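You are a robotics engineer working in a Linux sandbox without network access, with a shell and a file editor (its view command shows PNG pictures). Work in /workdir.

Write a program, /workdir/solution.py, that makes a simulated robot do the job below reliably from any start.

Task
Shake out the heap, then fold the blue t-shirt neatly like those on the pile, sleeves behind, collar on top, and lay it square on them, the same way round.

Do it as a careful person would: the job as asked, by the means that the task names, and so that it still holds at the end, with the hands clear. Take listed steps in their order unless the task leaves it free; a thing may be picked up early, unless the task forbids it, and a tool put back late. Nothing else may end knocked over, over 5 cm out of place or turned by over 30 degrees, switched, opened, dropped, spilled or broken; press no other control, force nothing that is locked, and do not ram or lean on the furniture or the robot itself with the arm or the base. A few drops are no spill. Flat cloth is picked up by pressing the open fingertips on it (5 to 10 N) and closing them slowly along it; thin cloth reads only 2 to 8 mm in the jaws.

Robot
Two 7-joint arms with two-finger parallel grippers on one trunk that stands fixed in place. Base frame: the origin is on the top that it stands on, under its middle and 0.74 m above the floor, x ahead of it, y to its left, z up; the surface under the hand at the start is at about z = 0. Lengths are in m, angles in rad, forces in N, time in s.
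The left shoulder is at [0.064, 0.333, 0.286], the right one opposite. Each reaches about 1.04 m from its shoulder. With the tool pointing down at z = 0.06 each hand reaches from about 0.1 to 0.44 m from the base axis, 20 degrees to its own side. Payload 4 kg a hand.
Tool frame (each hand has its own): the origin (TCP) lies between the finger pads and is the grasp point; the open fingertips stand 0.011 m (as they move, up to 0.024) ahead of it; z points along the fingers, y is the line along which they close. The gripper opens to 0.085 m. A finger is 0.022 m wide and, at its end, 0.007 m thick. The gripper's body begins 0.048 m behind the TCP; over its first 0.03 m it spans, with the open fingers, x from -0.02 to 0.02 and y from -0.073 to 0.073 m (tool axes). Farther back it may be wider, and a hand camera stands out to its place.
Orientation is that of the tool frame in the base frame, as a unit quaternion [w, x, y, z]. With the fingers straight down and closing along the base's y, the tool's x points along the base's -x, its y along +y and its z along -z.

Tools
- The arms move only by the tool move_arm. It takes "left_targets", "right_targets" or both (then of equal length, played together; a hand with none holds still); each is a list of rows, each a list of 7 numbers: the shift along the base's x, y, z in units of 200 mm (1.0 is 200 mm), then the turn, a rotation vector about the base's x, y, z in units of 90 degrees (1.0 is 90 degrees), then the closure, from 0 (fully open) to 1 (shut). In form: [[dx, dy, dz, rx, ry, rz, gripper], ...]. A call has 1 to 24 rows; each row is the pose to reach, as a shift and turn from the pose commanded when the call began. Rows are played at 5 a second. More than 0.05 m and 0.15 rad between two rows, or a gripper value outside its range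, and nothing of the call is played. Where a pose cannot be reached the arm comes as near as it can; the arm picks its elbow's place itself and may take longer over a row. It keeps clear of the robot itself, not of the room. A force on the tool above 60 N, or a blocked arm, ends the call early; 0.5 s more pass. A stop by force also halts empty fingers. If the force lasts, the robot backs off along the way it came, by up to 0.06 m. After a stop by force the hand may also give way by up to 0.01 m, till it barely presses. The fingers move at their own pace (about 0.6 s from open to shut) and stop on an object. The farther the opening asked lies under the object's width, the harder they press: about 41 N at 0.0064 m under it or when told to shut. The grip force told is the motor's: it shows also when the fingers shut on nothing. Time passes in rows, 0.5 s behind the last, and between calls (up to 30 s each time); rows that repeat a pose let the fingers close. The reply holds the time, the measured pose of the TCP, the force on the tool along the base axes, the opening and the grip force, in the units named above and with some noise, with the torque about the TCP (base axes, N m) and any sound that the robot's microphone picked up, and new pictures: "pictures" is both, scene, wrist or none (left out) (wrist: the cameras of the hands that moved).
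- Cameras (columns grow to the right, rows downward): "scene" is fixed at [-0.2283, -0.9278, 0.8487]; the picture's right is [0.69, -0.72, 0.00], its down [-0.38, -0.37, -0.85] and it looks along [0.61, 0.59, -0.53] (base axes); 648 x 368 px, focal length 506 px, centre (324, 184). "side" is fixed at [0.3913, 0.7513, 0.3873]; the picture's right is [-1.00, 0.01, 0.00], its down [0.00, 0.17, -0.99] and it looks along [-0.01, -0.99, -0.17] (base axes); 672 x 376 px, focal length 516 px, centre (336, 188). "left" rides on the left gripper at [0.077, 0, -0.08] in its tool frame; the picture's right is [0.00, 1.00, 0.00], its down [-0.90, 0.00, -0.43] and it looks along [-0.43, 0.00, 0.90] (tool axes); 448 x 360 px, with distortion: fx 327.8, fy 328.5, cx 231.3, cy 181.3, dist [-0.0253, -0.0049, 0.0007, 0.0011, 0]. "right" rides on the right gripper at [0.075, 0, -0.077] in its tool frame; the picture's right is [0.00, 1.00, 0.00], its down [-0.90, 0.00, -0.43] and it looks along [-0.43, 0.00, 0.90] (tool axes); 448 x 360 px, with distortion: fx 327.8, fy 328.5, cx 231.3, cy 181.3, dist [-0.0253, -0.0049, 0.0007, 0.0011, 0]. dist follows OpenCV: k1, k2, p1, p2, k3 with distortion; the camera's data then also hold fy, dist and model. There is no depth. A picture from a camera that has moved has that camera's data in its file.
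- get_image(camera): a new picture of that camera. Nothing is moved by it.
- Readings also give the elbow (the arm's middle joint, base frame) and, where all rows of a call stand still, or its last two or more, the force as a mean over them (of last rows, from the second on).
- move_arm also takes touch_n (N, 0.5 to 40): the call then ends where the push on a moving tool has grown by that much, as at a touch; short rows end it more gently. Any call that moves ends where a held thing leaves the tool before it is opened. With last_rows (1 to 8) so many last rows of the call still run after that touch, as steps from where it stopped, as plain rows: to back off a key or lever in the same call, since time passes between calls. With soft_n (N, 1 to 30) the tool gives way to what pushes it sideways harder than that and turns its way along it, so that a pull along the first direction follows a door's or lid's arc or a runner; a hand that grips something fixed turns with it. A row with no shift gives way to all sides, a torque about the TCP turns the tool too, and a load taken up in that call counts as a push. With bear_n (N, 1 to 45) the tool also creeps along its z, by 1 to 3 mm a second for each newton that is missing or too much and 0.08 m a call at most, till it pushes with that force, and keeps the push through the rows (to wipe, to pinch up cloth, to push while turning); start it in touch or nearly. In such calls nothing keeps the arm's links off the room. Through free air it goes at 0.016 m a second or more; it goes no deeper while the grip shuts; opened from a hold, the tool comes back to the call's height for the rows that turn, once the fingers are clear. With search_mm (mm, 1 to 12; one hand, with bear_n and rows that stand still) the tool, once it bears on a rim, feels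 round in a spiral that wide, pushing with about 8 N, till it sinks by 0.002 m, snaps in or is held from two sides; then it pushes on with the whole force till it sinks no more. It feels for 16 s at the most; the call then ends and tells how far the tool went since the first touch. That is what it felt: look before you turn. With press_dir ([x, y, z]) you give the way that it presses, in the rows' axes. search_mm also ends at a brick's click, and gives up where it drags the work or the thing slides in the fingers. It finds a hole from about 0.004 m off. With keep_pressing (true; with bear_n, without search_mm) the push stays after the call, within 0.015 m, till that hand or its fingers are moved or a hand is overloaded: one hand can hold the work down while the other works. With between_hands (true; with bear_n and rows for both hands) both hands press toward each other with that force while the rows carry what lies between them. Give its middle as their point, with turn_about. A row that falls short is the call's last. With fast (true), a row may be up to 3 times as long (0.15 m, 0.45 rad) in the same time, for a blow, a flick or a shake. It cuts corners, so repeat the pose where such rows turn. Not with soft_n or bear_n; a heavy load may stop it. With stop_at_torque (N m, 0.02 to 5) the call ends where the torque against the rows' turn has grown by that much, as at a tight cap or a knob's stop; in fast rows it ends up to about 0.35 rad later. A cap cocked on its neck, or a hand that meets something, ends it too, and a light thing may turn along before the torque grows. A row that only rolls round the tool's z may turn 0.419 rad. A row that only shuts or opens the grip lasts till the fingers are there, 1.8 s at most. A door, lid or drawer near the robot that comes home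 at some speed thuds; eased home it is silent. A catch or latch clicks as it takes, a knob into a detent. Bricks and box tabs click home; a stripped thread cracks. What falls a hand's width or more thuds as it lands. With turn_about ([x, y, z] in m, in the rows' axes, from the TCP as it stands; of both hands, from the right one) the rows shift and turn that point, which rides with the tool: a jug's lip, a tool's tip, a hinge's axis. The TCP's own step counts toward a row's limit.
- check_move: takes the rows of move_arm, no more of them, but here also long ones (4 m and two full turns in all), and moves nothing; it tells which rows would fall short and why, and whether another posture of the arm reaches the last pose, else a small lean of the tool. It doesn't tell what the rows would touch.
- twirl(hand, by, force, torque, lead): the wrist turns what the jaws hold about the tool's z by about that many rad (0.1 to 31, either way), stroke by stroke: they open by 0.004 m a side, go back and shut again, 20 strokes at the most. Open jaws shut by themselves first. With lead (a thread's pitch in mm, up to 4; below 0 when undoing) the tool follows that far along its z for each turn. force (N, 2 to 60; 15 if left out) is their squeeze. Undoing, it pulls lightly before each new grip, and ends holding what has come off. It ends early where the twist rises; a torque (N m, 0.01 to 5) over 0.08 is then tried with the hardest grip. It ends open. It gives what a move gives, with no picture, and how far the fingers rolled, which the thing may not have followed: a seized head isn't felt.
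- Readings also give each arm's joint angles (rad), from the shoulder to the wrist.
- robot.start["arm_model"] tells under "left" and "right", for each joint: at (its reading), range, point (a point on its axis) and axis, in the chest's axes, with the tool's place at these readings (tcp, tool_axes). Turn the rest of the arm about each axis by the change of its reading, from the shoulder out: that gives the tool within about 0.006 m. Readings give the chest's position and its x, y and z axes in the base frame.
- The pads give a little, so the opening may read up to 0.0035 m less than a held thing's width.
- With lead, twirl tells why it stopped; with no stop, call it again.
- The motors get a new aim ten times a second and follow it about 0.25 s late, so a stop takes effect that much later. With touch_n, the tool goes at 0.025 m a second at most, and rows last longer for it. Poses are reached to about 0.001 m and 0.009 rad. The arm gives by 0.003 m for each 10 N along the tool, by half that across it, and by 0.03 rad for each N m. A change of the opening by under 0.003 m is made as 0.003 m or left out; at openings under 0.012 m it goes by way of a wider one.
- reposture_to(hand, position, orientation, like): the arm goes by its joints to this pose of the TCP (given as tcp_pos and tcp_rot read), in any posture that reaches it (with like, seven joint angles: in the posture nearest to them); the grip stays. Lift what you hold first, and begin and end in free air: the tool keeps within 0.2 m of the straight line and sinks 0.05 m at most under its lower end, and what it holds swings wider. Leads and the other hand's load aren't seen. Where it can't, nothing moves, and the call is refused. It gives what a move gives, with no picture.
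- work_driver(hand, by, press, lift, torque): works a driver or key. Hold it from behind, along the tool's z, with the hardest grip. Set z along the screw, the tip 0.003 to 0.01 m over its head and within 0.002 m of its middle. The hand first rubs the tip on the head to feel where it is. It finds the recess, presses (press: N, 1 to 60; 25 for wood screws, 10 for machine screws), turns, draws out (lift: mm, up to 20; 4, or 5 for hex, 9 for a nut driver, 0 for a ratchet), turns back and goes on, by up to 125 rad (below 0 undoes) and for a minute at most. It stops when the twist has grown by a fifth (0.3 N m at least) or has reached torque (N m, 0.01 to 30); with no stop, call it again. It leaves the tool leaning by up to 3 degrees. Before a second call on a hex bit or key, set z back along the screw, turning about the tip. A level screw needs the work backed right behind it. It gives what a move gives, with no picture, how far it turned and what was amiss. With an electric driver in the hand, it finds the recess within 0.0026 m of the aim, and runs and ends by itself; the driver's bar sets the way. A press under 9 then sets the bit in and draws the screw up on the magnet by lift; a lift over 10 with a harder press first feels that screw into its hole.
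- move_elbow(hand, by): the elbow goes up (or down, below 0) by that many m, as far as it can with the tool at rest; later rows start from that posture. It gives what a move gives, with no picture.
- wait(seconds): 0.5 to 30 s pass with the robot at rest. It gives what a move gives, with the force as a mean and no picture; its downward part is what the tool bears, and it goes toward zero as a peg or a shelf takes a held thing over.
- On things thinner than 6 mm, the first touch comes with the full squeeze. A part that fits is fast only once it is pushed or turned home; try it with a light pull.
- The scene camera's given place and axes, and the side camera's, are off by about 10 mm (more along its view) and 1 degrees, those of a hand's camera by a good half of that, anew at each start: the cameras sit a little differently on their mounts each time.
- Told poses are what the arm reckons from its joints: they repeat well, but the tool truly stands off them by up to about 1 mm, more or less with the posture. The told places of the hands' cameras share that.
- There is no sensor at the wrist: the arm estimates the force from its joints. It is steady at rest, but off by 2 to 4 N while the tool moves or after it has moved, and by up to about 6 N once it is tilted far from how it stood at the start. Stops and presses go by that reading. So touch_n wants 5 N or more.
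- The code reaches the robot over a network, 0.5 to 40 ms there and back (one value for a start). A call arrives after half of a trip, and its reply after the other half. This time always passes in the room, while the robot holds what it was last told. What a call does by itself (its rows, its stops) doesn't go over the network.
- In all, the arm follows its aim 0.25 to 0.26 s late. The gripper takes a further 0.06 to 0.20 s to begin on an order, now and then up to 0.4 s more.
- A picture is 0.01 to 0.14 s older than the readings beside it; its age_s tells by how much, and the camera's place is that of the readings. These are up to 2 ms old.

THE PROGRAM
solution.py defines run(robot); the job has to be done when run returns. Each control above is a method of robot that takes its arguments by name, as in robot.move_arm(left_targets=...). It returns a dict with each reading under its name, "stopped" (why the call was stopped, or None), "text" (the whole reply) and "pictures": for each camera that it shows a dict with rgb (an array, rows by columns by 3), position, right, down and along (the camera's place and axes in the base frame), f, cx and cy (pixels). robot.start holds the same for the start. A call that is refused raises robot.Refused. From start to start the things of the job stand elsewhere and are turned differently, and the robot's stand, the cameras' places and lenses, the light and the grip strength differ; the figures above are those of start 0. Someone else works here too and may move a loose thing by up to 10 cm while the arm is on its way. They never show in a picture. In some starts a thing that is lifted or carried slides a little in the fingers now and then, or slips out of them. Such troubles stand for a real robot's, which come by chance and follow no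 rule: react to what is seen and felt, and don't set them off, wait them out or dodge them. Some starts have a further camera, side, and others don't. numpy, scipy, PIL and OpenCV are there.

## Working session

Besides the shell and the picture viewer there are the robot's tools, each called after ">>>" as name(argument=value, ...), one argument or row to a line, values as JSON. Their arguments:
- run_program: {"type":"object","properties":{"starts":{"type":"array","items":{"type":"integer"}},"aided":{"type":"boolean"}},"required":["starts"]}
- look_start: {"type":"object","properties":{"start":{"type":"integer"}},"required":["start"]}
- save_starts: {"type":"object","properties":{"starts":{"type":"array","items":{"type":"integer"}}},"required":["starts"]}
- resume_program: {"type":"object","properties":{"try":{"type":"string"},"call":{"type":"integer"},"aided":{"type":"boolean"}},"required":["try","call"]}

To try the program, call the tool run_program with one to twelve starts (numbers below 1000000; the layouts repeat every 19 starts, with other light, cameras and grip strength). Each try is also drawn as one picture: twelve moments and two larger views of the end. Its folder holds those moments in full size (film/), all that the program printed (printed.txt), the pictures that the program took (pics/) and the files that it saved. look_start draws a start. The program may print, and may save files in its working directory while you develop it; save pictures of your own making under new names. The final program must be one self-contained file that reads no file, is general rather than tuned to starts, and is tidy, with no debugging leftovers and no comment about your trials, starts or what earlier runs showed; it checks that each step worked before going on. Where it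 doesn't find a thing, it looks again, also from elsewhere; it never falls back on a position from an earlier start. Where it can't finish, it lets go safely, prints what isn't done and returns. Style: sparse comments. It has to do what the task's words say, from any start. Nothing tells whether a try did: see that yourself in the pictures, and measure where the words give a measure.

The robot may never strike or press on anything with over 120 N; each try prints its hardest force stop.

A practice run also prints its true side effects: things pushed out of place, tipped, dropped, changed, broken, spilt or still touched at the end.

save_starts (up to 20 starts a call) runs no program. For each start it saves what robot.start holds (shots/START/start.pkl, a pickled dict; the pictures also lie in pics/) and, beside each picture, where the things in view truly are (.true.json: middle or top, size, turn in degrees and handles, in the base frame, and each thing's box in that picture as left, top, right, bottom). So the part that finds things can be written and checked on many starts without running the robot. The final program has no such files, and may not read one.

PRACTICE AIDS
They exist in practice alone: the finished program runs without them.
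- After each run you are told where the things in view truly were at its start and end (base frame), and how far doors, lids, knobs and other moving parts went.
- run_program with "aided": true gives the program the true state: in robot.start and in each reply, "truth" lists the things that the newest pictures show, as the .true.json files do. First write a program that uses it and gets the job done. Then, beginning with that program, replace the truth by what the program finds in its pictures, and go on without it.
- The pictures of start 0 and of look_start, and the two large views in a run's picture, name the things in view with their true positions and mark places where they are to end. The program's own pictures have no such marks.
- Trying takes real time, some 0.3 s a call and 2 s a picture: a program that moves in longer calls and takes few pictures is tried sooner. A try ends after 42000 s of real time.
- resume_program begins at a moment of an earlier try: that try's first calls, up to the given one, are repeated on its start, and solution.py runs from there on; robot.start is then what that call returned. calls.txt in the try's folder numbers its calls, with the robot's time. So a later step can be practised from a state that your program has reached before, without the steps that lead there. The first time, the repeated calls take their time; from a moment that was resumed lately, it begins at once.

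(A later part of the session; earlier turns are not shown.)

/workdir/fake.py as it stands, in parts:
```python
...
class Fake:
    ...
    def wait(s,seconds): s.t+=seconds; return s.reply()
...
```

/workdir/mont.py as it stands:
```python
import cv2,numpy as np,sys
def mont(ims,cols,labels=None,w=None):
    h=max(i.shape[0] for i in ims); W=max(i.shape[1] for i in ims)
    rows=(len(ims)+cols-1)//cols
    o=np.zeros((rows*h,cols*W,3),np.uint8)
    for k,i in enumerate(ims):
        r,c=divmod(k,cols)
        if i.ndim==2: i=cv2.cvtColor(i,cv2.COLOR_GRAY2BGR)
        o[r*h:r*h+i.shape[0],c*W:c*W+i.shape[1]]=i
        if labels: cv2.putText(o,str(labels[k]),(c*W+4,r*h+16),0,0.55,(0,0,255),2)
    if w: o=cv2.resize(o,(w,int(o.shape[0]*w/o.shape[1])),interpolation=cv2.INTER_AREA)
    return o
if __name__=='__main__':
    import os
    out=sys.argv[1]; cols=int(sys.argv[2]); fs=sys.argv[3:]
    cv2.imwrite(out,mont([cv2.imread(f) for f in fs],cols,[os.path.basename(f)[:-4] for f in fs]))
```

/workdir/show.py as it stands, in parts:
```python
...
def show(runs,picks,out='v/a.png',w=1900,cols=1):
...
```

View /workdir/v/a.png

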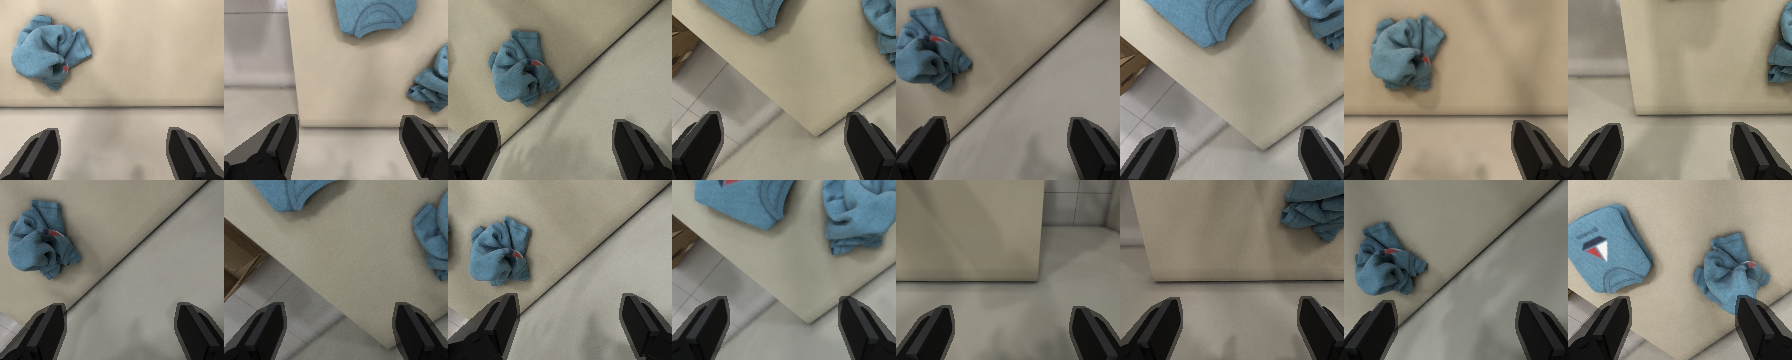

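```bash
cd /workdir; ls; cat src/00_head.py src/10_view.py; cat t3.py
```

```text
e1.py
e2.py
e3.py
fake.py
geo.py
kin.py
lib0.py
load.txt
mk0.sh
mont.py
pics
runs
shots
show.py
solution.py
src
start0
t1.py
t2.py
t3.py
v
walls.pkl
"""Shake out a heaped t-shirt, fold it and lay it on the pile."""
import itertools
from dataclasses import dataclass, replace

import cv2
import numpy as np
from scipy import ndimage, optimize
from scipy.spatial.transform import Rotation

HANDS = ('left', 'right')
DEG = np.pi / 180


class GiveUp(Exception):
    """The job cannot be finished."""


class Blocked(Exception):
    """A move cannot be planned, or was stopped on its way."""


def other(hand):
    return HANDS[1 - HANDS.index(hand)]


def unit(angle):
    return np.stack([np.cos(angle), np.sin(angle)], -1)


def across(v):
    return np.stack([-v[..., 1], v[..., 0]], -1)


def bearing(v):
    return np.arctan2(v[..., 1], v[..., 0])


def wrap(angle):
    return (angle + np.pi) % (2 * np.pi) - np.pi


def length(v):
    return np.linalg.norm(v, axis=-1)


def direction(v):
    return v / np.maximum(length(v), 1e-9)[..., None]


def dot(a, b):
    return (a * b).sum(-1)


def at_height(xy, z):
    xy = np.asarray(xy, float)
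    return np.concatenate([xy, np.broadcast_to(z, xy.shape[:-1])[..., None]], -1)


# ---------------------------------------------------------------- pictures

class Grid:
    """A raster over the table: columns along x, rows along y."""

    def __init__(self, low, high, cell):
        self.low, self.cell = np.asarray(low, float), cell
        self.shape = tuple(np.ceil((np.asarray(high) - low) / cell).astype(int)[::-1])
        rows, columns = np.indices(self.shape)
        self.xy = self.low + cell * np.stack([columns, rows], -1)

    @classmethod
    def around(cls, centre, radius, cell):
        return cls(np.asarray(centre) - radius, np.asarray(centre) + radius, cell)

    def pixel(self, xy):
        return (np.asarray(xy) - self.low) / self.cell

    def place(self, pixel):
        return self.low + self.cell * np.asarray(pixel, float)

    def read(self, image, xy, outside=0.0):
        pixel = self.pixel(xy)
        flat = pixel.reshape(-1, 2).T[::-1]
        values = ndimage.map_coordinates(image, flat, output=float, order=1, cval=outside)
        return values.reshape(pixel.shape[:-1])

    def fill(self, *polygons):
        image = np.zeros(self.shape, np.uint8)
        for polygon in polygons:
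            cv2.fillPoly(image, [np.round(self.pixel(polygon) * 8).astype(np.int32)], 1, shift=3)
        return image > 0

    def distance(self, mask):
        """Signed distance to the mask in metres, negative inside it."""
        outer, inner = (cv2.distanceTransform(m.astype(np.uint8), cv2.DIST_L2, 5) for m in (~mask, mask))
        return np.clip((outer - inner + np.where(mask, 0.5, -0.5)) * self.cell, -1, 1)


class View:
    """A picture with its camera."""

    def __init__(self, picture):
        self.rgb = np.asarray(picture['rgb'])
        self.told = (np.array(picture['position'], float),
                     np.array([picture[k] for k in ('right', 'down', 'along')], float))
        self.position, self.axes = self.told
        self.focal = np.array([picture['f'], picture.get('fy', picture['f'])])
        self.centre = np.array([picture['cx'], picture['cy']])
        self.dist = np.array(picture.get('dist', np.zeros(5)), float)
        self.clear = np.ones(self.rgb.shape[:2], np.uint8)

    def correct(self, mount):
        """Apply a shift and turn of the camera on its mount."""
        position, axes = self.told
        self.position = position + mount[:3] @ axes
        self.axes = Rotation.from_rotvec(mount[3:6]).as_matrix() @ axes
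        return self

    def project(self, points):
        local = (points - self.position) @ self.axes.T
        depth = np.maximum(local[..., 2], 1e-3)
        x, y = np.clip(local[..., 0] / depth, -1.5, 1.5), np.clip(local[..., 1] / depth, -1.5, 1.5)
        k1, k2, p1, p2, k3 = self.dist
        r2 = x * x + y * y
        scale = 1 + r2 * (k1 + r2 * (k2 + r2 * k3))
        bent = np.stack([x * scale + 2 * p1 * x * y + p2 * (r2 + 2 * x * x),
                         y * scale + p1 * (r2 + 2 * y * y) + 2 * p2 * x * y], -1)
        return np.where(local[..., 2:] > 0.01, bent * self.focal + self.centre, -1e3)

    def rays(self, pixels):
        flat = ((np.asarray(pixels, float) - self.centre) / self.focal).reshape(-1, 1, 2)
        ideal = cv2.undistortPoints(flat, np.eye(3), self.dist).reshape(np.shape(pixels))
        return direction(at_height(ideal, 1.0) @ self.axes)

    def hide_fingers(self):
        """Mask the dark fingers that reach in from the lower edge."""
        rgb = cv2.GaussianBlur(self.rgb, (0, 0), 1).astype(float)
        level = np.percentile(rgb.max(-1), 75)
        dark = (rgb.max(-1) < 0.5 * level) & (rgb[..., 2] - rgb[..., 0] < 0.25 * rgb[..., 2] + 3)
        height, width = dark.shape
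        dark[:int(0.55 * height)] = False
        for half in (slice(0, width // 2), slice(width // 2, width)):
            labels, _ = ndimage.label(cv2.morphologyEx(dark[:, half].astype(np.uint8), cv2.MORPH_OPEN,
                                                       np.ones((5, 5))))
            finger = np.isin(labels, labels[-1][labels[-1] > 0])
            if finger.any():
                hull = cv2.convexHull(np.argwhere(finger)[:, ::-1] + [half.start, 0])
                cv2.fillPoly(self.clear, [hull], 0)
        self.clear = cv2.erode(self.clear, np.ones((13, 13)))
        return self

    def hide_spheres(self, centres, radii):
        depths = (centres - self.position) @ self.axes[2]
        for pixel, depth, radius in zip(self.project(centres), depths, radii):
            if depth > radius:
                size = self.focal[0] * radius / depth * np.hypot(1, length((pixel - self.centre) / self.focal))
                cv2.circle(self.clear, tuple(pixel.astype(int)), int(size) + 2, 0, -1)
        return self

    def from_above(self, grid, z=0.0):
        """The picture laid on the plane at height z, and where it is valid."""
        pixels = self.project(at_height(grid.xy, z)).astype(np.float32)
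        image = cv2.remap(self.rgb, pixels, None, cv2.INTER_CUBIC, borderMode=cv2.BORDER_REPLICATE)
        return image.astype(np.float32), cv2.remap(self.clear, pixels, None, cv2.INTER_NEAREST) > 0


def blueness(rgb):
    return (0.5 * (rgb[..., 1] + rgb[..., 2]) - rgb[..., 0]) / (rgb.max(-1) + 12.0)


def find_wall(views, bases):
    """The wall as (normal, offset): the longest dark line in the table's plane."""
    grid = Grid((-0.5, -1.0), (1.1, 1.0), 0.003)
    angles = np.arange(0, 360, 0.5) * DEG
    votes = np.zeros((len(angles), 400))
    for view in views:
        image, valid = view.from_above(grid)
        shade = np.log(image.mean(-1) + 5)
        depth = cv2.morphologyEx(cv2.GaussianBlur(shade, (0, 0), 0.7), cv2.MORPH_BLACKHAT, np.ones((7, 7)))
        usable = cv2.erode((valid & (blueness(image) < 0.15)).astype(np.uint8), np.ones((7, 7))) > 0
        line = usable & (depth > 0.06)
        weights, points = np.minimum(depth[line], 0.3), grid.xy[line]
        for k, normal in enumerate(unit(angles)):
            bins = np.clip(np.round(points @ normal / grid.cell).astype(int), 0, 399)
            votes[k] += np.bincount(bins, weights, 400)
    votes[:, -1] = 0
    votes = ndimage.gaussian_filter1d(votes, 2, axis=1)
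    offsets = np.arange(400) * grid.cell
    votes[offsets < (unit(angles) @ bases.T).max(1, keepdims=True) + 0.06] = 0
    k, j = np.unravel_index(votes.argmax(), votes.shape)
    return (unit(angles[k]), offsets[j]) if votes[k, j] > 5 else None

import pickle,glob,time,json
exec(open('src/00_head.py').read()+open('src/10_view.py').read())
from mont import mont
ims=[];W={}
for i in list(range(19))+[19,20,25,38,44,1000,1001,50006,999999]:
    s=pickle.load(open(f'shots/{i}/start.pkl','rb'))
    vs=[View(s['pictures'][c]).hide_fingers() for c in HANDS]
    t=time.time(); B=np.array([[.06,.33],[.06,-.33]])
    w=find_wall(vs,B); w1=[find_wall([v],B) for v in vs]
    print(i,i%19,*['%.1f %.3f |'%(bearing(x[0])/DEG,x[1]) if x else None for x in [w]+w1],'%.1f'%(time.time()-t))
    if i<19: W[i]=w
    if i<8: ims+=[(v.rgb*(.5+.5*v.clear[...,None])).astype('u1')[::2,::2,::-1] for v in vs]
pickle.dump(W,open('walls.pkl','wb'))
cv2.imwrite('v/a.png',mont(ims,8))
```

```bash
cd /workdir; cat lib0.py e3.py kin.py fake.py mont.py geo.py mk0.sh
```

```text
import numpy as np, cv2, time, pickle, os
from scipy.spatial.transform import Rotation as Rot
D=np.pi/180
H=('left','right')
DOWN=Rot.from_quat([0,1,0,0])
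SID=int(os.environ.get('SID') or os.getcwd().split('start')[-1].split('_')[0])
def log(*a): print(*a,file=open('log.txt','a'))
def q2r(q): return Rot.from_quat([q[1],q[2],q[3],q[0]])
def down(yaw=0,tilt=0):
    return Rot.from_euler('z',yaw*D)*Rot.from_euler('y',-tilt*D)*DOWN
def tipz(w): return 0.024-0.013*(w/0.085)**2.6
class Bot:
    def __init__(s,robot):
        s.r=robot; s.last=robot.start; s.log=[]
        s.pos={};s.rot={}
        for h in H: s.sync(h)
        s.grip={h:(0. if s.last[h+'_grip_width']>0.02 else 1.) for h in H}
        s.q={h:[] for h in H}
    def sync(s,h):
        s.pos[h]=np.array(s.last[h+'_tcp_pos']); s.rot[h]=q2r(s.last[h+'_tcp_rot'])
    def tail(s,h): return s.q[h][-1] if s.q[h] else (s.pos[h],s.rot[h],s.grip[h])
    def add(s,step=0.048,astep=0.145,hold=0,n=1,**goals):
        G={}
        for h in H:
            g=goals.get(h,(None,)); p0,r0,c0=s.tail(h)
            P=np.array(g[0],float) if g[0] is not None else p0
            R=g[1] if len(g)>1 and g[1] is not None else r0
            c=g[2] if len(g)>2 else c0
            G[h]=p0,r0,c0,P,R,c
            n=max(n,int(np.ceil(np.linalg.norm(P-p0)/step)),int(np.ceil((R*r0.inv()).magnitude()/astep)))
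        for h,(p0,r0,c0,P,R,c) in G.items():
            d=(R*r0.inv()).as_rotvec()
            s.q[h]+=[(p0+(P-p0)*t,Rot.from_rotvec(d*t)*r0,c0+(c-c0)*t) for t in list(np.arange(1,n+1)/n)+[1]*hold]
        return s
    def flush(s,hands=H,**kw):
        paths={h:s.q[h] for h in hands}; s.q={h:[] for h in H}
        n=len(next(iter(paths.values())))
        for a in range(0,n,24):
            args={}
            for h,p in paths.items():
                args[h+'_targets']=[[*map(float,(P-s.pos[h])/.2),*map(float,(R*s.rot[h].inv()).as_rotvec()/(np.pi/2)),float(np.clip(g,0,1))] for P,R,g in p[a:a+24]]
            t=time.time(); t0=s.last['time_s']
            s.last=L=s.r.move_arm(**args,**kw)
            for h,p in paths.items(): s.pos[h],s.rot[h],s.grip[h]=p[a:a+24][-1]
            log('t=%.1f (%d rows %.1f) real=%.0f'%(L['time_s'],len(p[a:a+24]),L['time_s']-t0,time.time()-t),kw or '',*['| %s %s e%.3f F%s w%.4f'%(h[0],L[h+'_tcp_pos'],np.linalg.norm(L[h+'_tcp_pos']-s.pos[h]),L[h+'_contact_force'],L[h+'_grip_width']) for h in paths],L['stopped'] or '',[l for l in L['text'].split('\n') if not l.startswith(('left_','right_','chest','time'))] or '')
            if L['stopped'] or 'bear_n' in kw or 'out of reach' in L['text']:
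                for h in paths: s.sync(h)
                if L['stopped']: break
        return s.last
    def rep(s,h,P,R,like):
        x,y,z,w=R.as_quat(); t0=s.last['time_s']
        s.last=s.r.reposture_to(hand=h,position=list(map(float,P)),orientation=[float(v) for v in(w,x,y,z)],like=list(map(float,like)))
        s.pos[h]=np.array(P,float);s.rot[h]=R
        log('reposture',h,'%.1f'%(s.last['time_s']-t0),s.last[h+'_joint angles'],s.last[h+'_tcp_pos'])
    def snap(s,*cams,name=None):
        for cam in cams:
            r=s.r.get_image(camera=cam); p=r['pictures'][cam]
            s.log.append(dict(cam=cam,name=name,pic=p,truth=r.get('truth'),read={k:v for k,v in s.last.items() if k!='pictures'}))
        log('snap',cams,name,[{k:t[k] for k in('own_corners','neck','lies_open','top_z')} for t in r.get('truth',[]) if t['name']=='blue t-shirt'])
        pickle.dump(s.log,open('log.pkl','wb'))
PT=dict(s1=([.447,-.168],112),s1c=([.465,-.158],112),s0=([.512,-.338],90),s0c=([.518,-.343],90),h0=([.392,-.255],20),neck=([.558,-.258],180))
def pinch(b,pts,w,bear):
    c=1-w/.085
    b.add(**{h:([*p,.17],down(y),c) for h,(p,y) in pts.items()}).flush()
    if bear:
        b.add(**{h:([*p,tipz(w)+.004],) for h,(p,y) in pts.items()}).flush()
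        b.add(hold=2).add(n=6,hold=1,**{h:(None,None,1) for h in pts}).flush(hands=list(pts),bear_n=7)
    else:
        b.add(**{h:([*p,tipz(w)+.015],) for h,(p,y) in pts.items()})
        b.add(hold=1,**{h:([*p,tipz(w)-.001],) for h,(p,y) in pts.items()}).flush()
        for t in np.linspace(1,0,5)[1:]:
            b.add(**{h:([*p,tipz(w*t)-.001],None,1-w*t/.085) for h,(p,y) in pts.items()})
        b.add(**{h:([*p,tipz(0)-.0005],None,1) for h,(p,y) in pts.items()}).flush()
    b.snap(*pts,name='pinched')
def survey(b,c=(.37,-.03)):
    b.add(**{h:(b.tail(h)[0]+[0,0,.12],) for h in H})
    b.add(left=([.25,.45,.35],down(150)),right=([c[0]+.04,c[1],.45],down(180,-25))).flush()
    b.snap('right','scene','side',name='survey')
def two(b,pl,pr,w,bear,sgn,fling):
    b.add(left=([.42,-.05,.25],down(pl[1])),right=([.45,-.4,.25],down(pr[1]))).flush()
    pinch(b,dict(left=pl,right=pr),w,bear)
    b.add(**{h:(b.tail(h)[0]+[0,0,.1],) for h in H})
    b.add(left=([.4,-.0,.43],down(95)),right=([.4,-.3,.43],down(85))).flush()
    b.snap('scene','side',name='lifted')
    b.add(n=10,left=([.4,.12,.43],),right=([.4,-.42,.43],)).flush(touch_n=5)
    span=b.pos['left'][1]-b.pos['right'][1]-.015; log('span',span)
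    b.snap('scene','side',name='taut')
    def pose(c,a):
        e=np.array([-np.sin(a*D),np.cos(a*D),0])*span/2
        return dict(left=(np.array(c)+e,down(90+a)),right=(np.array(c)-e,down(90+a+(0 if a>-1 else 0))))
    b.add(**pose([.4,-.15,.43],0))
    for k in range(2):
        b.add(step=.15,**pose([.4,-.15,.34],0)).add(step=.15,**pose([.4,-.15,.44],0))
    b.add(hold=2).flush(fast=True)
    b.snap('scene','side',name='shaken')
    xs=(.58,.285) if sgn<0 else (.2,.57)
    for t in (1,): b.add(**pose([xs[0],0,.38],0))
    b.flush()
    if fling:
        b.add(step=.15,n=2,**pose([xs[0]+sgn*.2,0,.40],0)).add(step=.15,n=2,**pose([xs[0]+sgn*.05,0,.25],0))
        b.add(step=.09,**pose([xs[1],0,.06],0)).flush(fast=True)
    else:
        b.add(**pose([xs[0]+sgn*.02,0,.30],0)).add(**pose([xs[1]-sgn*.05,0,.07],0))
    b.add(**pose([xs[1],0,.03],0)).flush()
    b.add(hold=1,left=(None,None,.4),right=(None,None,.4))
    survey(b)
def one(b,h,pt,w,top=False):
    o='left' if h=='right' else 'right'; sg=1 if h=='left' else -1
    b.add(**{h:([.42,pt[0][1]+sg*.1,.3],down(pt[1]/2))})
    b.add(**{h:([.42,pt[0][1],.25],down(pt[1])),o:([.33,-sg*.45,.3],down(90))}).flush()
    if top:
        b.add(**{h:([*pt[0],.2],)}).add(**{h:([*pt[0],.07],)}).add(n=3,**{h:([*pt[0],.072],None,1)}).flush()
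    else: pinch(b,{h:pt},w,False)
    y=sg*.05
    az=np.degrees(np.arctan2(y-sg*.33,.38-.06))
    b.add(**{h:([.42,b.tail(h)[0][1],.3],down(120))})
    b.add(**{h:([.38,y,.58],Rot.from_rotvec(np.array([np.sin(az*D),-np.cos(az*D),0])*30*D)*down(150)),o:([.36,-sg*.42,.36],down(180))}).flush()
    b.add(**{o:([.40,-sg*.40,.36],Rot.from_euler('x',sg*55*D)*down(180))}).flush()
    b.snap(o,'scene','side',name='hang')
    b.add(**{h:([.44,-sg*.2,.5] if not top else [.44,-sg*.1,.3],),o:([.36,-sg*.5,.3],down(180))})
    b.add(**{h:([.44,sg*.2,.05],down(150))}).add(**{h:([.44,sg*.26,.03],)}).flush()
    b.add(hold=1,**{h:(None,None,.4)})
    survey(b,(.4,0))
def run(robot):
    b=Bot(robot); v=SID//19
    if v==0: two(b,PT['s1'],PT['s0'],.085,True,-1,False)
    if v==1: two(b,PT['s1c'],PT['s0c'],.04,False,-1,False)
    if v==2: two(b,PT['s1'],PT['s0'],.075,False,1,False)
    if v==3: two(b,PT['s1c'],PT['s0c'],.05,False,-1,True)
    if v==4: one(b,'left',PT['s1'],.075)
    if v==5: one(b,'right',PT['s0'],.06)
    if v==6: one(b,'right',([.392,-.255],200),.06)
    if v==7: one(b,'right',([.558,-.258],20),.06)
    if v==8: one(b,'right',([.48,-.26],90),.06,True)
    if v==9: one(b,'left',PT['s1c'],.03)
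import numpy as np
class Arm:
    def __init__(s,start,hand):
        m=start['arm_model'][hand]
        C=np.array(start['chest axes'],float).T; c=np.array(start['chest position'],float)
        s.at=np.array(m['at']); s.lo,s.hi=np.array(m['range']).T
        s.axis=np.array(m['axis'])@C.T; s.axis/=np.linalg.norm(s.axis,axis=1)[:,None]
        s.point=np.array(m['point'])@C.T+c
        s.tcp=C@m['tcp']+c; s.tool=C@np.array(m['tool_axes']).T
        s.K=np.array([[[0,-a[2],a[1]],[a[2],0,-a[0]],[-a[1],a[0],0]] for a in s.axis]); s.K2=s.K@s.K
    def fk(s,q):
        d=q-s.at
        Rs=np.eye(3)+np.sin(d)[:,None,None]*s.K+(1-np.cos(d))[:,None,None]*s.K2
        R=np.eye(3);t=np.zeros(3);P=np.empty((7,3));A=np.empty((7,3))
        for i in range(7):
            P[i]=R@s.point[i]+t; A[i]=R@s.axis[i]
            R=R@Rs[i]; t=P[i]-R@s.point[i]
        return R@s.tcp+t,R@s.tool,P,A
import sys,os,pickle,numpy as np
from scipy.spatial.transform import Rotation as Rot
from kin import Arm
def segd(A,B):
    a=np.concatenate([np.linspace(A[i],A[i+1],8) for i in range(len(A)-1)]);b=np.concatenate([np.linspace(B[i],B[i+1],8) for i in range(len(B)-1)])
    return np.linalg.norm(a[:,None]-b[None],axis=2).min()
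class Fake:
    Refused=Exception
    def __init__(s,sid,wall=(1,0,.645)):
        s.start=pickle.load(open(f'/workdir/shots/{sid%19}/start.pkl','rb')); s.t=0; s.wall=wall
        s.arm={h:Arm(s.start,h) for h in('left','right')}
        s.q={h:np.array(s.start[h+'_joint angles']) for h in s.arm}
        s.cmd={h:s.arm[h].fk(s.q[h])[:2] for h in s.arm}; s.n=0
    def ik(s,h,P,R,it=3):
        a=s.arm[h];q=s.q[h]
        for _ in range(it):
            p,r,pts,ax=a.fk(q)
            J=np.vstack([np.cross(ax,p-pts).T,ax.T]); e=np.r_[P-p,Rot.from_matrix(R@r.T).as_rotvec()]
            q=q+J.T@np.linalg.solve(J@J.T+1e-3*np.eye(6),e)
        s.q[h]=q
    def reply(s):
        r=dict(stopped=None,text='',time_s=s.t,pictures={})
        for h in s.arm:
            p,R,P,A=s.arm[h].fk(s.q[h]);x,y,z,w=Rot.from_matrix(R).as_quat()
            r.update({h+'_tcp_pos':list(np.round(p,4).tolist()),h+'_tcp_rot':[w,x,y,z],h+'_contact_force':[0,0,0],h+'_grip_width':.005,h+'_joint angles':list(s.q[h].round(2).tolist()),h+'_elbow':P[3]})
        return r
    def move_arm(s,left_targets=None,right_targets=None,fast=False,**kw):
        T={h:np.array(t) for h,t in(('left',left_targets),('right',right_targets)) if t}
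        n=len(next(iter(T.values()))); assert n<=24; s.n+=1
        base=dict(s.cmd); msg={}
        for i in range(n):
            ch={}
            for h,t in T.items():
                P=base[h][0]+t[i,:3]*.2; R=Rot.from_rotvec(t[i,3:6]*np.pi/2).as_matrix()@base[h][1]
                k=3 if fast else 1
                assert np.linalg.norm(P-s.cmd[h][0])<=.05*k+1e-6,('step',s.n,i); 
                rv=Rot.from_matrix(R@s.cmd[h][1].T).as_rotvec()
                assert np.linalg.norm(rv)<=.15*k+1e-6 or (np.linalg.norm(rv)<.419 and np.linalg.norm(P-s.cmd[h][0])<1e-4),('turn',s.n,i)
                s.cmd[h]=P,R; s.ik(h,P,R)
                a=s.arm[h]; over=np.maximum(s.q[h]-a.hi,a.lo-s.q[h])
                if over.max()>0: msg[h,'j%d'%(over.argmax()+1)]=max(msg.get((h,'j%d'%(over.argmax()+1)),0),round(over.max(),2))
            for h in s.arm:
                p,R,pts,_=s.arm[h].fk(s.q[h]); ch[h]=np.array([pts[1],pts[3],pts[5],p+R@[0,0,-.1],p+R@[.07,0,-.09]])
                d=s.wall[2]-(ch[h][:,:2]@s.wall[:2]).max()
                if d<.06: msg[h,'wall']=min(msg.get((h,'wall'),1),round(d,3))
            d=segd(ch['left'],ch['right'])
            if d<.12: msg['arms']=min(msg.get('arms',1),round(d,3))
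        s.t+=n*.2+.5
        if msg: print('  call',s.n,'t %.1f'%s.t,{k:float(v) for k,v in msg.items()})
        return s.reply()
    def reposture_to(s,hand,position,orientation,like):
        s.q[hand]=np.array(like,float); w,x,y,z=orientation; R=Rot.from_quat([x,y,z,w]).as_matrix()
        s.ik(hand,np.array(position),R,30); s.cmd[hand]=np.array(position),R; s.t+=3; s.n+=1
        return s.reply()
    def get_image(s,camera): return dict(pictures={camera:{}})
    def wait(s,seconds): s.t+=seconds; return s.reply()
if __name__=='__main__':
    os.makedirs('/tmp/dry',exist_ok=True); src=open('/workdir/solution.py').read(); os.chdir('/tmp/dry')
    for sid in map(int,sys.argv[1:]):
        os.environ['SID']=str(sid); g={}; exec(src,g); f=Fake(sid); print('start',sid,sid//19); g['run'](f); print('   total %.0f s'%f.t)
import cv2,numpy as np,sys
def mont(ims,cols,labels=None,w=None):
    h=max(i.shape[0] for i in ims); W=max(i.shape[1] for i in ims)
    rows=(len(ims)+cols-1)//cols
    o=np.zeros((rows*h,cols*W,3),np.uint8)
    for k,i in enumerate(ims):
        r,c=divmod(k,cols)
        if i.ndim==2: i=cv2.cvtColor(i,cv2.COLOR_GRAY2BGR)
        o[r*h:r*h+i.shape[0],c*W:c*W+i.shape[1]]=i
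        if labels: cv2.putText(o,str(labels[k]),(c*W+4,r*h+16),0,0.55,(0,0,255),2)
    if w: o=cv2.resize(o,(w,int(o.shape[0]*w/o.shape[1])),interpolation=cv2.INTER_AREA)
    return o
if __name__=='__main__':
    import os
    out=sys.argv[1]; cols=int(sys.argv[2]); fs=sys.argv[3:]
    cv2.imwrite(out,mont([cv2.imread(f) for f in fs],cols,[os.path.basename(f)[:-4] for f in fs]))
import numpy as np,cv2,pickle,json
def project(p,P):
    d=P-np.asarray(p['position']); z=d@p['along']; 
    zz=np.where(z>1e-3,z,1e-3)
    x=d@p['right']/zz; y=d@p['down']/zz
    ok=(z>1e-3)&(x*x+y*y<1.5)
    if p.get('dist') is not None:
        k1,k2,p1,p2,k3=p['dist']; r2=x*x+y*y; k=1+k1*r2+k2*r2*r2+k3*r2**3
        x,y=x*k+2*p1*x*y+p2*(r2+2*x*x), y*k+p1*(r2+2*y*y)+2*p2*x*y
    return p['cx']+p['f']*x, p['cy']+p.get('fy',p['f'])*y, ok
def ortho(p,x0,x1,y0,y1,res,z=0):
    xs=np.arange(x1,x0,-res); ys=np.arange(y1,y0,-res)
    X,Y=np.meshgrid(xs,ys,indexing='ij')
    u,v,ok=project(p,np.stack([X,Y,np.full_like(X,z)],-1))
    u[~ok]=-9
    return cv2.remap(p['rgb'],u.astype('f4'),v.astype('f4'),cv2.INTER_LINEAR)
cat lib0.py $1 > solution.py
```

```bash
cd /workdir; ls runs runs/006_start19 runs/006_start19/*/ | head -80; cat runs/006_start19/calls.txt | cut -c1-150; cat runs/006_start19/log.txt | cut -c1-330; cat show.py
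```

```text
runs:
002_start6
004_start0
005_start0
005_start19
005_start38
005_start57
005_start76
005_start95
006_start0
006_start114
006_start133
006_start152
006_start171
006_start19
006_start38
006_start57
006_start76
006_start95

runs/006_start19:
calls.txt
film
film.png
log.pkl
log.txt
pics
printed.txt
solution.py

runs/006_start19/film/:
00_0s.png
01_6s.png
02_6s.png
03_13s.png
04_13s.png
05_17s.png
06_17s.png
07_19s.png
08_29s.png
09_29s.png
10_29s.png
11_29s.png

runs/006_start19/pics/:
000_left.json
000_left.png
000_right.json
000_right.png
000_scene.json
000_scene.png
000_side.json
000_side.png
006_left.json
006_left.png
007_right.json
007_right.png
010_scene.json
010_scene.png
011_side.json
011_side.png
013_scene.json
013_scene.png
014_side.json
014_side.png
016_scene.json
016_scene.png
017_side.json
017_side.png
022_right.json
022_right.png
023_scene.json
023_scene.png
024_side.json
024_side.png
1 3.4 s move_arm
2 4.6 s move_arm
3 6.1 s move_arm
4 9.1 s move_arm
5 9.1 s get_image
6 9.1 s get_image
7 12.6 s move_arm
8 12.6 s get_image
9 12.7 s get_image
10 16.6 s move_arm
11 16.7 s get_image
12 16.7 s get_image
13 19.4 s move_arm
14 19.4 s get_image
15 19.4 s get_image
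16 21.4 s move_arm
17 24.1 s move_arm
18 28.6 s move_arm
19 28.7 s get_image
20 28.7 s get_image
21 28.7 s get_image
t=3.4 (14 rows 3.4) real=8  | l [0.4198, -0.05, 0.2496] e0.000 F[-1.3, 2.8, 1.3] w0.0851 | r [0.4494, -0.3995, 0.2501] e0.001 F[-0.2, -0.2, -0.2] w0.0851  ["left joints allow a turn about the tool's z of: [3.316, -4.189]", "right joints allow a turn about the tool's z of: [2.618, -4.538]"]
t=4.6 (3 rows 1.2) real=3  | l [0.4652, -0.1575, 0.1699] e0.001 F[-1.9, 1.0, -0.4] w0.0405 | r [0.5187, -0.3426, 0.17] e0.001 F[0.8, -0.6, -0.3] w0.0405  ["left joints allow a turn about the tool's z of: [2.793, -3.84]", "right joints allow a turn about the tool's z of: [2.094, -5.585]"]
t=6.1 (5 rows 1.5) real=26  | l [0.4659, -0.1593, 0.025] e0.004 F[-1.7, 2.9, 6.7] w0.0407 | r [0.5186, -0.3426, 0.0249] e0.004 F[0.3, -0.9, 8.1] w0.0407  ["left joints allow a turn about the tool's z of: [3.142, -3.84]", "right joints allow a turn about the tool's z of: [2.269, -5.585]"]
t=9.1 (5 rows 3.0) real=137  | l [0.4648, -0.1603, 0.0268] e0.004 F[-2.5, 0.8, 6.6] w0.0037 | r [0.5185, -0.3432, 0.0268] e0.003 F[-0.3, -0.7, 7.2] w0.0039  ["left joints allow a turn about the tool's z of: [3.142, -3.84]", "right joints allow a turn about the tool's z of: [2.269, -5.585]"]
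snap ('left', 'right') pinched [{'own_corners': [[0.379, -0.24, 0.002], [0.455, -0.294, 0.001], [0.519, -0.349, 0.009], [0.465, -0.161, 0.009]], 'neck': [0.579, -0.256, 0.008], 'lies_open': 0.21, 'top_z': 0.119}]
t=12.6 (11 rows 3.5) real=134  | l [0.4002, -0.0004, 0.43] e0.000 F[-2.8, 2.0, 0.0] w0.0037 | r [0.4002, -0.2997, 0.4302] e0.000 F[0.5, 0.7, -0.6] w0.0039  ["left joints allow a turn about the tool's z of: [2.269, -4.363]", "right joints allow a turn about the tool's z of: [1.396, -4.712]"]
snap ('scene', 'side') lifted [{'own_corners': [[0.39, -0.03, 0.133], [0.4, -0.295, 0.161], [0.4, -0.306, 0.412], [0.4, -0.001, 0.412]], 'neck': [0.484, -0.167, 0.305], 'lies_open': 0.28, 'top_z': 0.428}]
t=16.6 (10 rows 4.0) real=151 {'touch_n': 5} | l [0.4001, 0.0737, 0.4289] e0.046 F[-1.2, -2.6, -1.0] w0.0037 | r [0.4, -0.3749, 0.4299] e0.045 F[0.7, 3.7, -1.0] w0.0039 stopped in row 7 (left hand): the force on the tool changed by as much as was asked; the commanded pose now lies on the row's line, as far along as the tool got 
span 0.4336
snap ('scene', 'side') taut [{'own_corners': [[0.393, -0.02, 0.168], [0.402, -0.281, 0.172], [0.4, -0.381, 0.412], [0.4, 0.073, 0.411]], 'neck': [0.431, -0.156, 0.353], 'lies_open': 0.17, 'top_z': 0.427}]
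t=19.4 (8 rows 2.8) real=96 {'fast': True} | l [0.4003, 0.0678, 0.4405] e0.001 F[-1.5, 0.3, 0.3] w0.0037 | r [0.4001, -0.3667, 0.4399] e0.000 F[0.7, 1.8, -0.8] w0.0039  ["left joints allow a turn about the tool's z of: [2.094, -4.538]", "right joints allow a turn about the tool's z of: [1.571, -4.363]"]
snap ('scene', 'side') shaken [{'own_corners': [[0.393, -0.017, 0.173], [0.401, -0.281, 0.177], [0.4, -0.373, 0.422], [0.4, 0.068, 0.422]], 'neck': [0.416, -0.154, 0.351], 'lies_open': 0.16, 'top_z': 0.438}]
t=21.4 (6 rows 2.0) real=68  | l [0.5813, 0.2181, 0.3801] e0.002 F[-1.8, 0.2, -0.9] w0.0037 | r [0.5799, -0.2161, 0.3797] e0.001 F[0.9, 1.2, 0.3] w0.0039  ["left joints allow a turn about the tool's z of: [1.571, -4.887]", "right joints allow a turn about the tool's z of: [1.571, -5.061]"]
t=24.1 (11 rows 2.7) real=98  | l [0.2852, 0.2184, 0.0312] e0.002 F[0.4, 0.0, 1.5] w0.0037 | r [0.2844, -0.2174, 0.0304] e0.001 F[0.7, 0.7, 1.1] w0.0039  ["left joints allow a turn about the tool's z of: [3.316, -5.585]", "right joints allow a turn about the tool's z of: [2.443, -6.283]"]
t=28.6 (17 rows 4.5) real=32  | l [0.2502, 0.4517, 0.3513] e0.002 F[-0.7, 2.0, 0.0] w0.0508 | r [0.4106, -0.0303, 0.4502] e0.001 F[1.8, -0.2, 0.1] w0.0515  ["left joints allow a turn about the tool's z of: [3.491, -4.189]", "right joints allow a turn about the tool's z of: [2.269, -4.014]"]
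snap ('right', 'scene', 'side') survey [{'own_corners': [[0.521, 0.145, 0.002], [0.508, -0.139, 0.011], [0.275, -0.196, 0.016], [0.287, 0.22, 0.012]], 'neck': [0.357, 0.006, 0.006], 'lies_open': 0.68, 'top_z': 0.029}]
import sys,pickle
from mont import *
def show(runs,picks,out='v/a.png',w=1900,cols=1):
    rows=[];lab=[]
    for r in runs:
        L=pickle.load(open(f'runs/{r}/log.pkl','rb')); row=[]
        for name,cam in picks:
            c=[l for l in L if l['name']==name and (l['cam']==cam or cam=='w' and l['cam'] in('left','right'))]
            if c: row.append(c[0]['pic']['rgb'][:360,:,::-1])
        rows.append(np.hstack(row)); lab.append(r)
    cv2.imwrite(out,mont(rows,cols,lab,w=w))
```

```bash
cd /workdir; python3 -c "
from show import *
show(['006_start19','006_start38','006_start57'],[('taut','scene'),('survey','right'),('survey','scene')],w=1750)"
```

```text
(no output)
```

View /workdir/v/a.png

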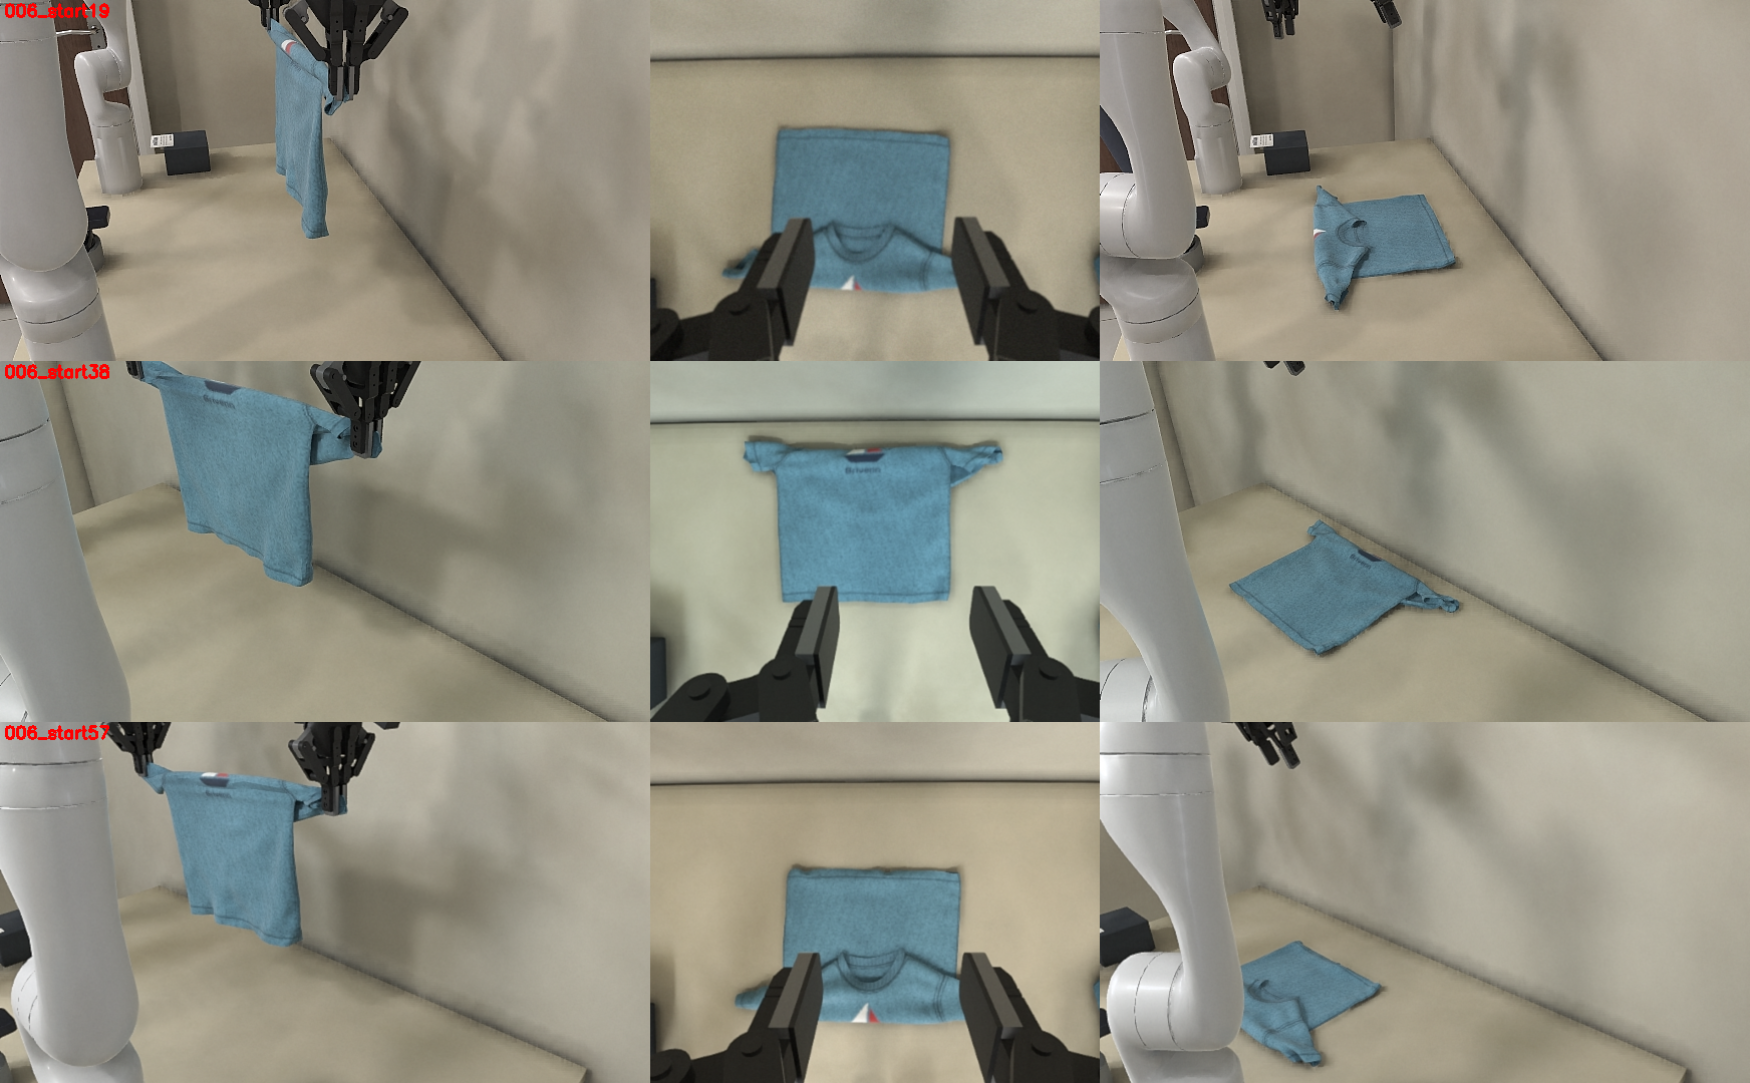

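View /workdir/start0/pics/000_right.png

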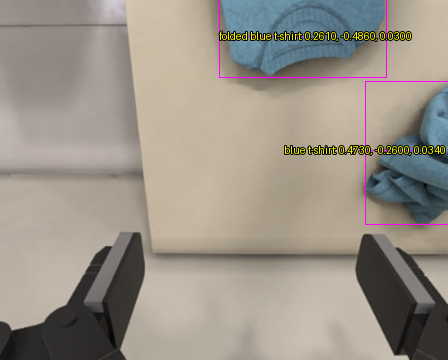

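```bash
cd /workdir; cat > solution.py <<'E'
import time,os
def run(robot):
    t=time.time()
    robot.wait(seconds=8)
    print(os.getcwd(),t%1000,time.time()%1000)
E
```

```text
(no output)
```

>>> resume_program(
  try="006_start19",
  call=1,
  aided=true,
)

```text
start 19: the program ran to its end; ended at 12 s after 1 calls; force stops 0; side effects: none; picture: runs/007_start19/film.png
truly, at the start (base frame, m): blue t-shirt middle [0.473, -0.26, 0.034], its own corners (two of the hem, then the upper outer ends) [[0.379, -0.24, 0.002], [0.455, -0.294, 0.001], [0.518, -0.349, 0.001], [0.475, -0.155, 0.001]], the middle of its top edge [0.579, -0.256, 0.009], 24% lying open; folded blue t-shirt middle [0.261, -0.486, 0.03], turned -77.0 degrees; folded blue t-shirt middle [0.254, -0.479, 0.01], turned -80.0 degrees
truly, at the end (base frame, m): blue t-shirt middle [0.473, -0.26, 0.034], its own corners (two of the hem, then the upper outer ends) [[0.379, -0.24, 0.002], [0.455, -0.294, 0.001], [0.518, -0.349, 0.001], [0.475, -0.155, 0.001]], the middle of its top edge [0.579, -0.256, 0.009], 24% lying open; folded blue t-shirt middle [0.261, -0.486, 0.03], turned -77.0 degrees; folded blue t-shirt middle [0.254, -0.479, 0.01], turned -80.0 degrees
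/workdir/runs/007_start19 710.58367228508 727.619526386261
```

>>> resume_program(
  try="006_start38",
  call=1,
  aided=true,
)

```text
start 38: the program ran to its end; ended at 12 s after 1 calls; force stops 0; side effects: none; picture: runs/008_start38/film.png
truly, at the start (base frame, m): blue t-shirt middle [0.473, -0.26, 0.034], its own corners (two of the hem, then the upper outer ends) [[0.379, -0.24, 0.002], [0.455, -0.294, 0.001], [0.518, -0.349, 0.001], [0.475, -0.155, 0.001]], the middle of its top edge [0.579, -0.256, 0.009], 24% lying open; folded blue t-shirt middle [0.261, -0.486, 0.03], turned -77.0 degrees; folded blue t-shirt middle [0.254, -0.479, 0.01], turned -80.0 degrees
truly, at the end (base frame, m): blue t-shirt middle [0.473, -0.26, 0.034], its own corners (two of the hem, then the upper outer ends) [[0.379, -0.24, 0.002], [0.455, -0.294, 0.001], [0.518, -0.349, 0.001], [0.475, -0.155, 0.001]], the middle of its top edge [0.579, -0.256, 0.009], 24% lying open; folded blue t-shirt middle [0.261, -0.486, 0.03], turned -77.0 degrees; folded blue t-shirt middle [0.254, -0.479, 0.01], turned -80.0 degrees
/workdir/runs/008_start38 766.1481618881226 780.6016659736633
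```

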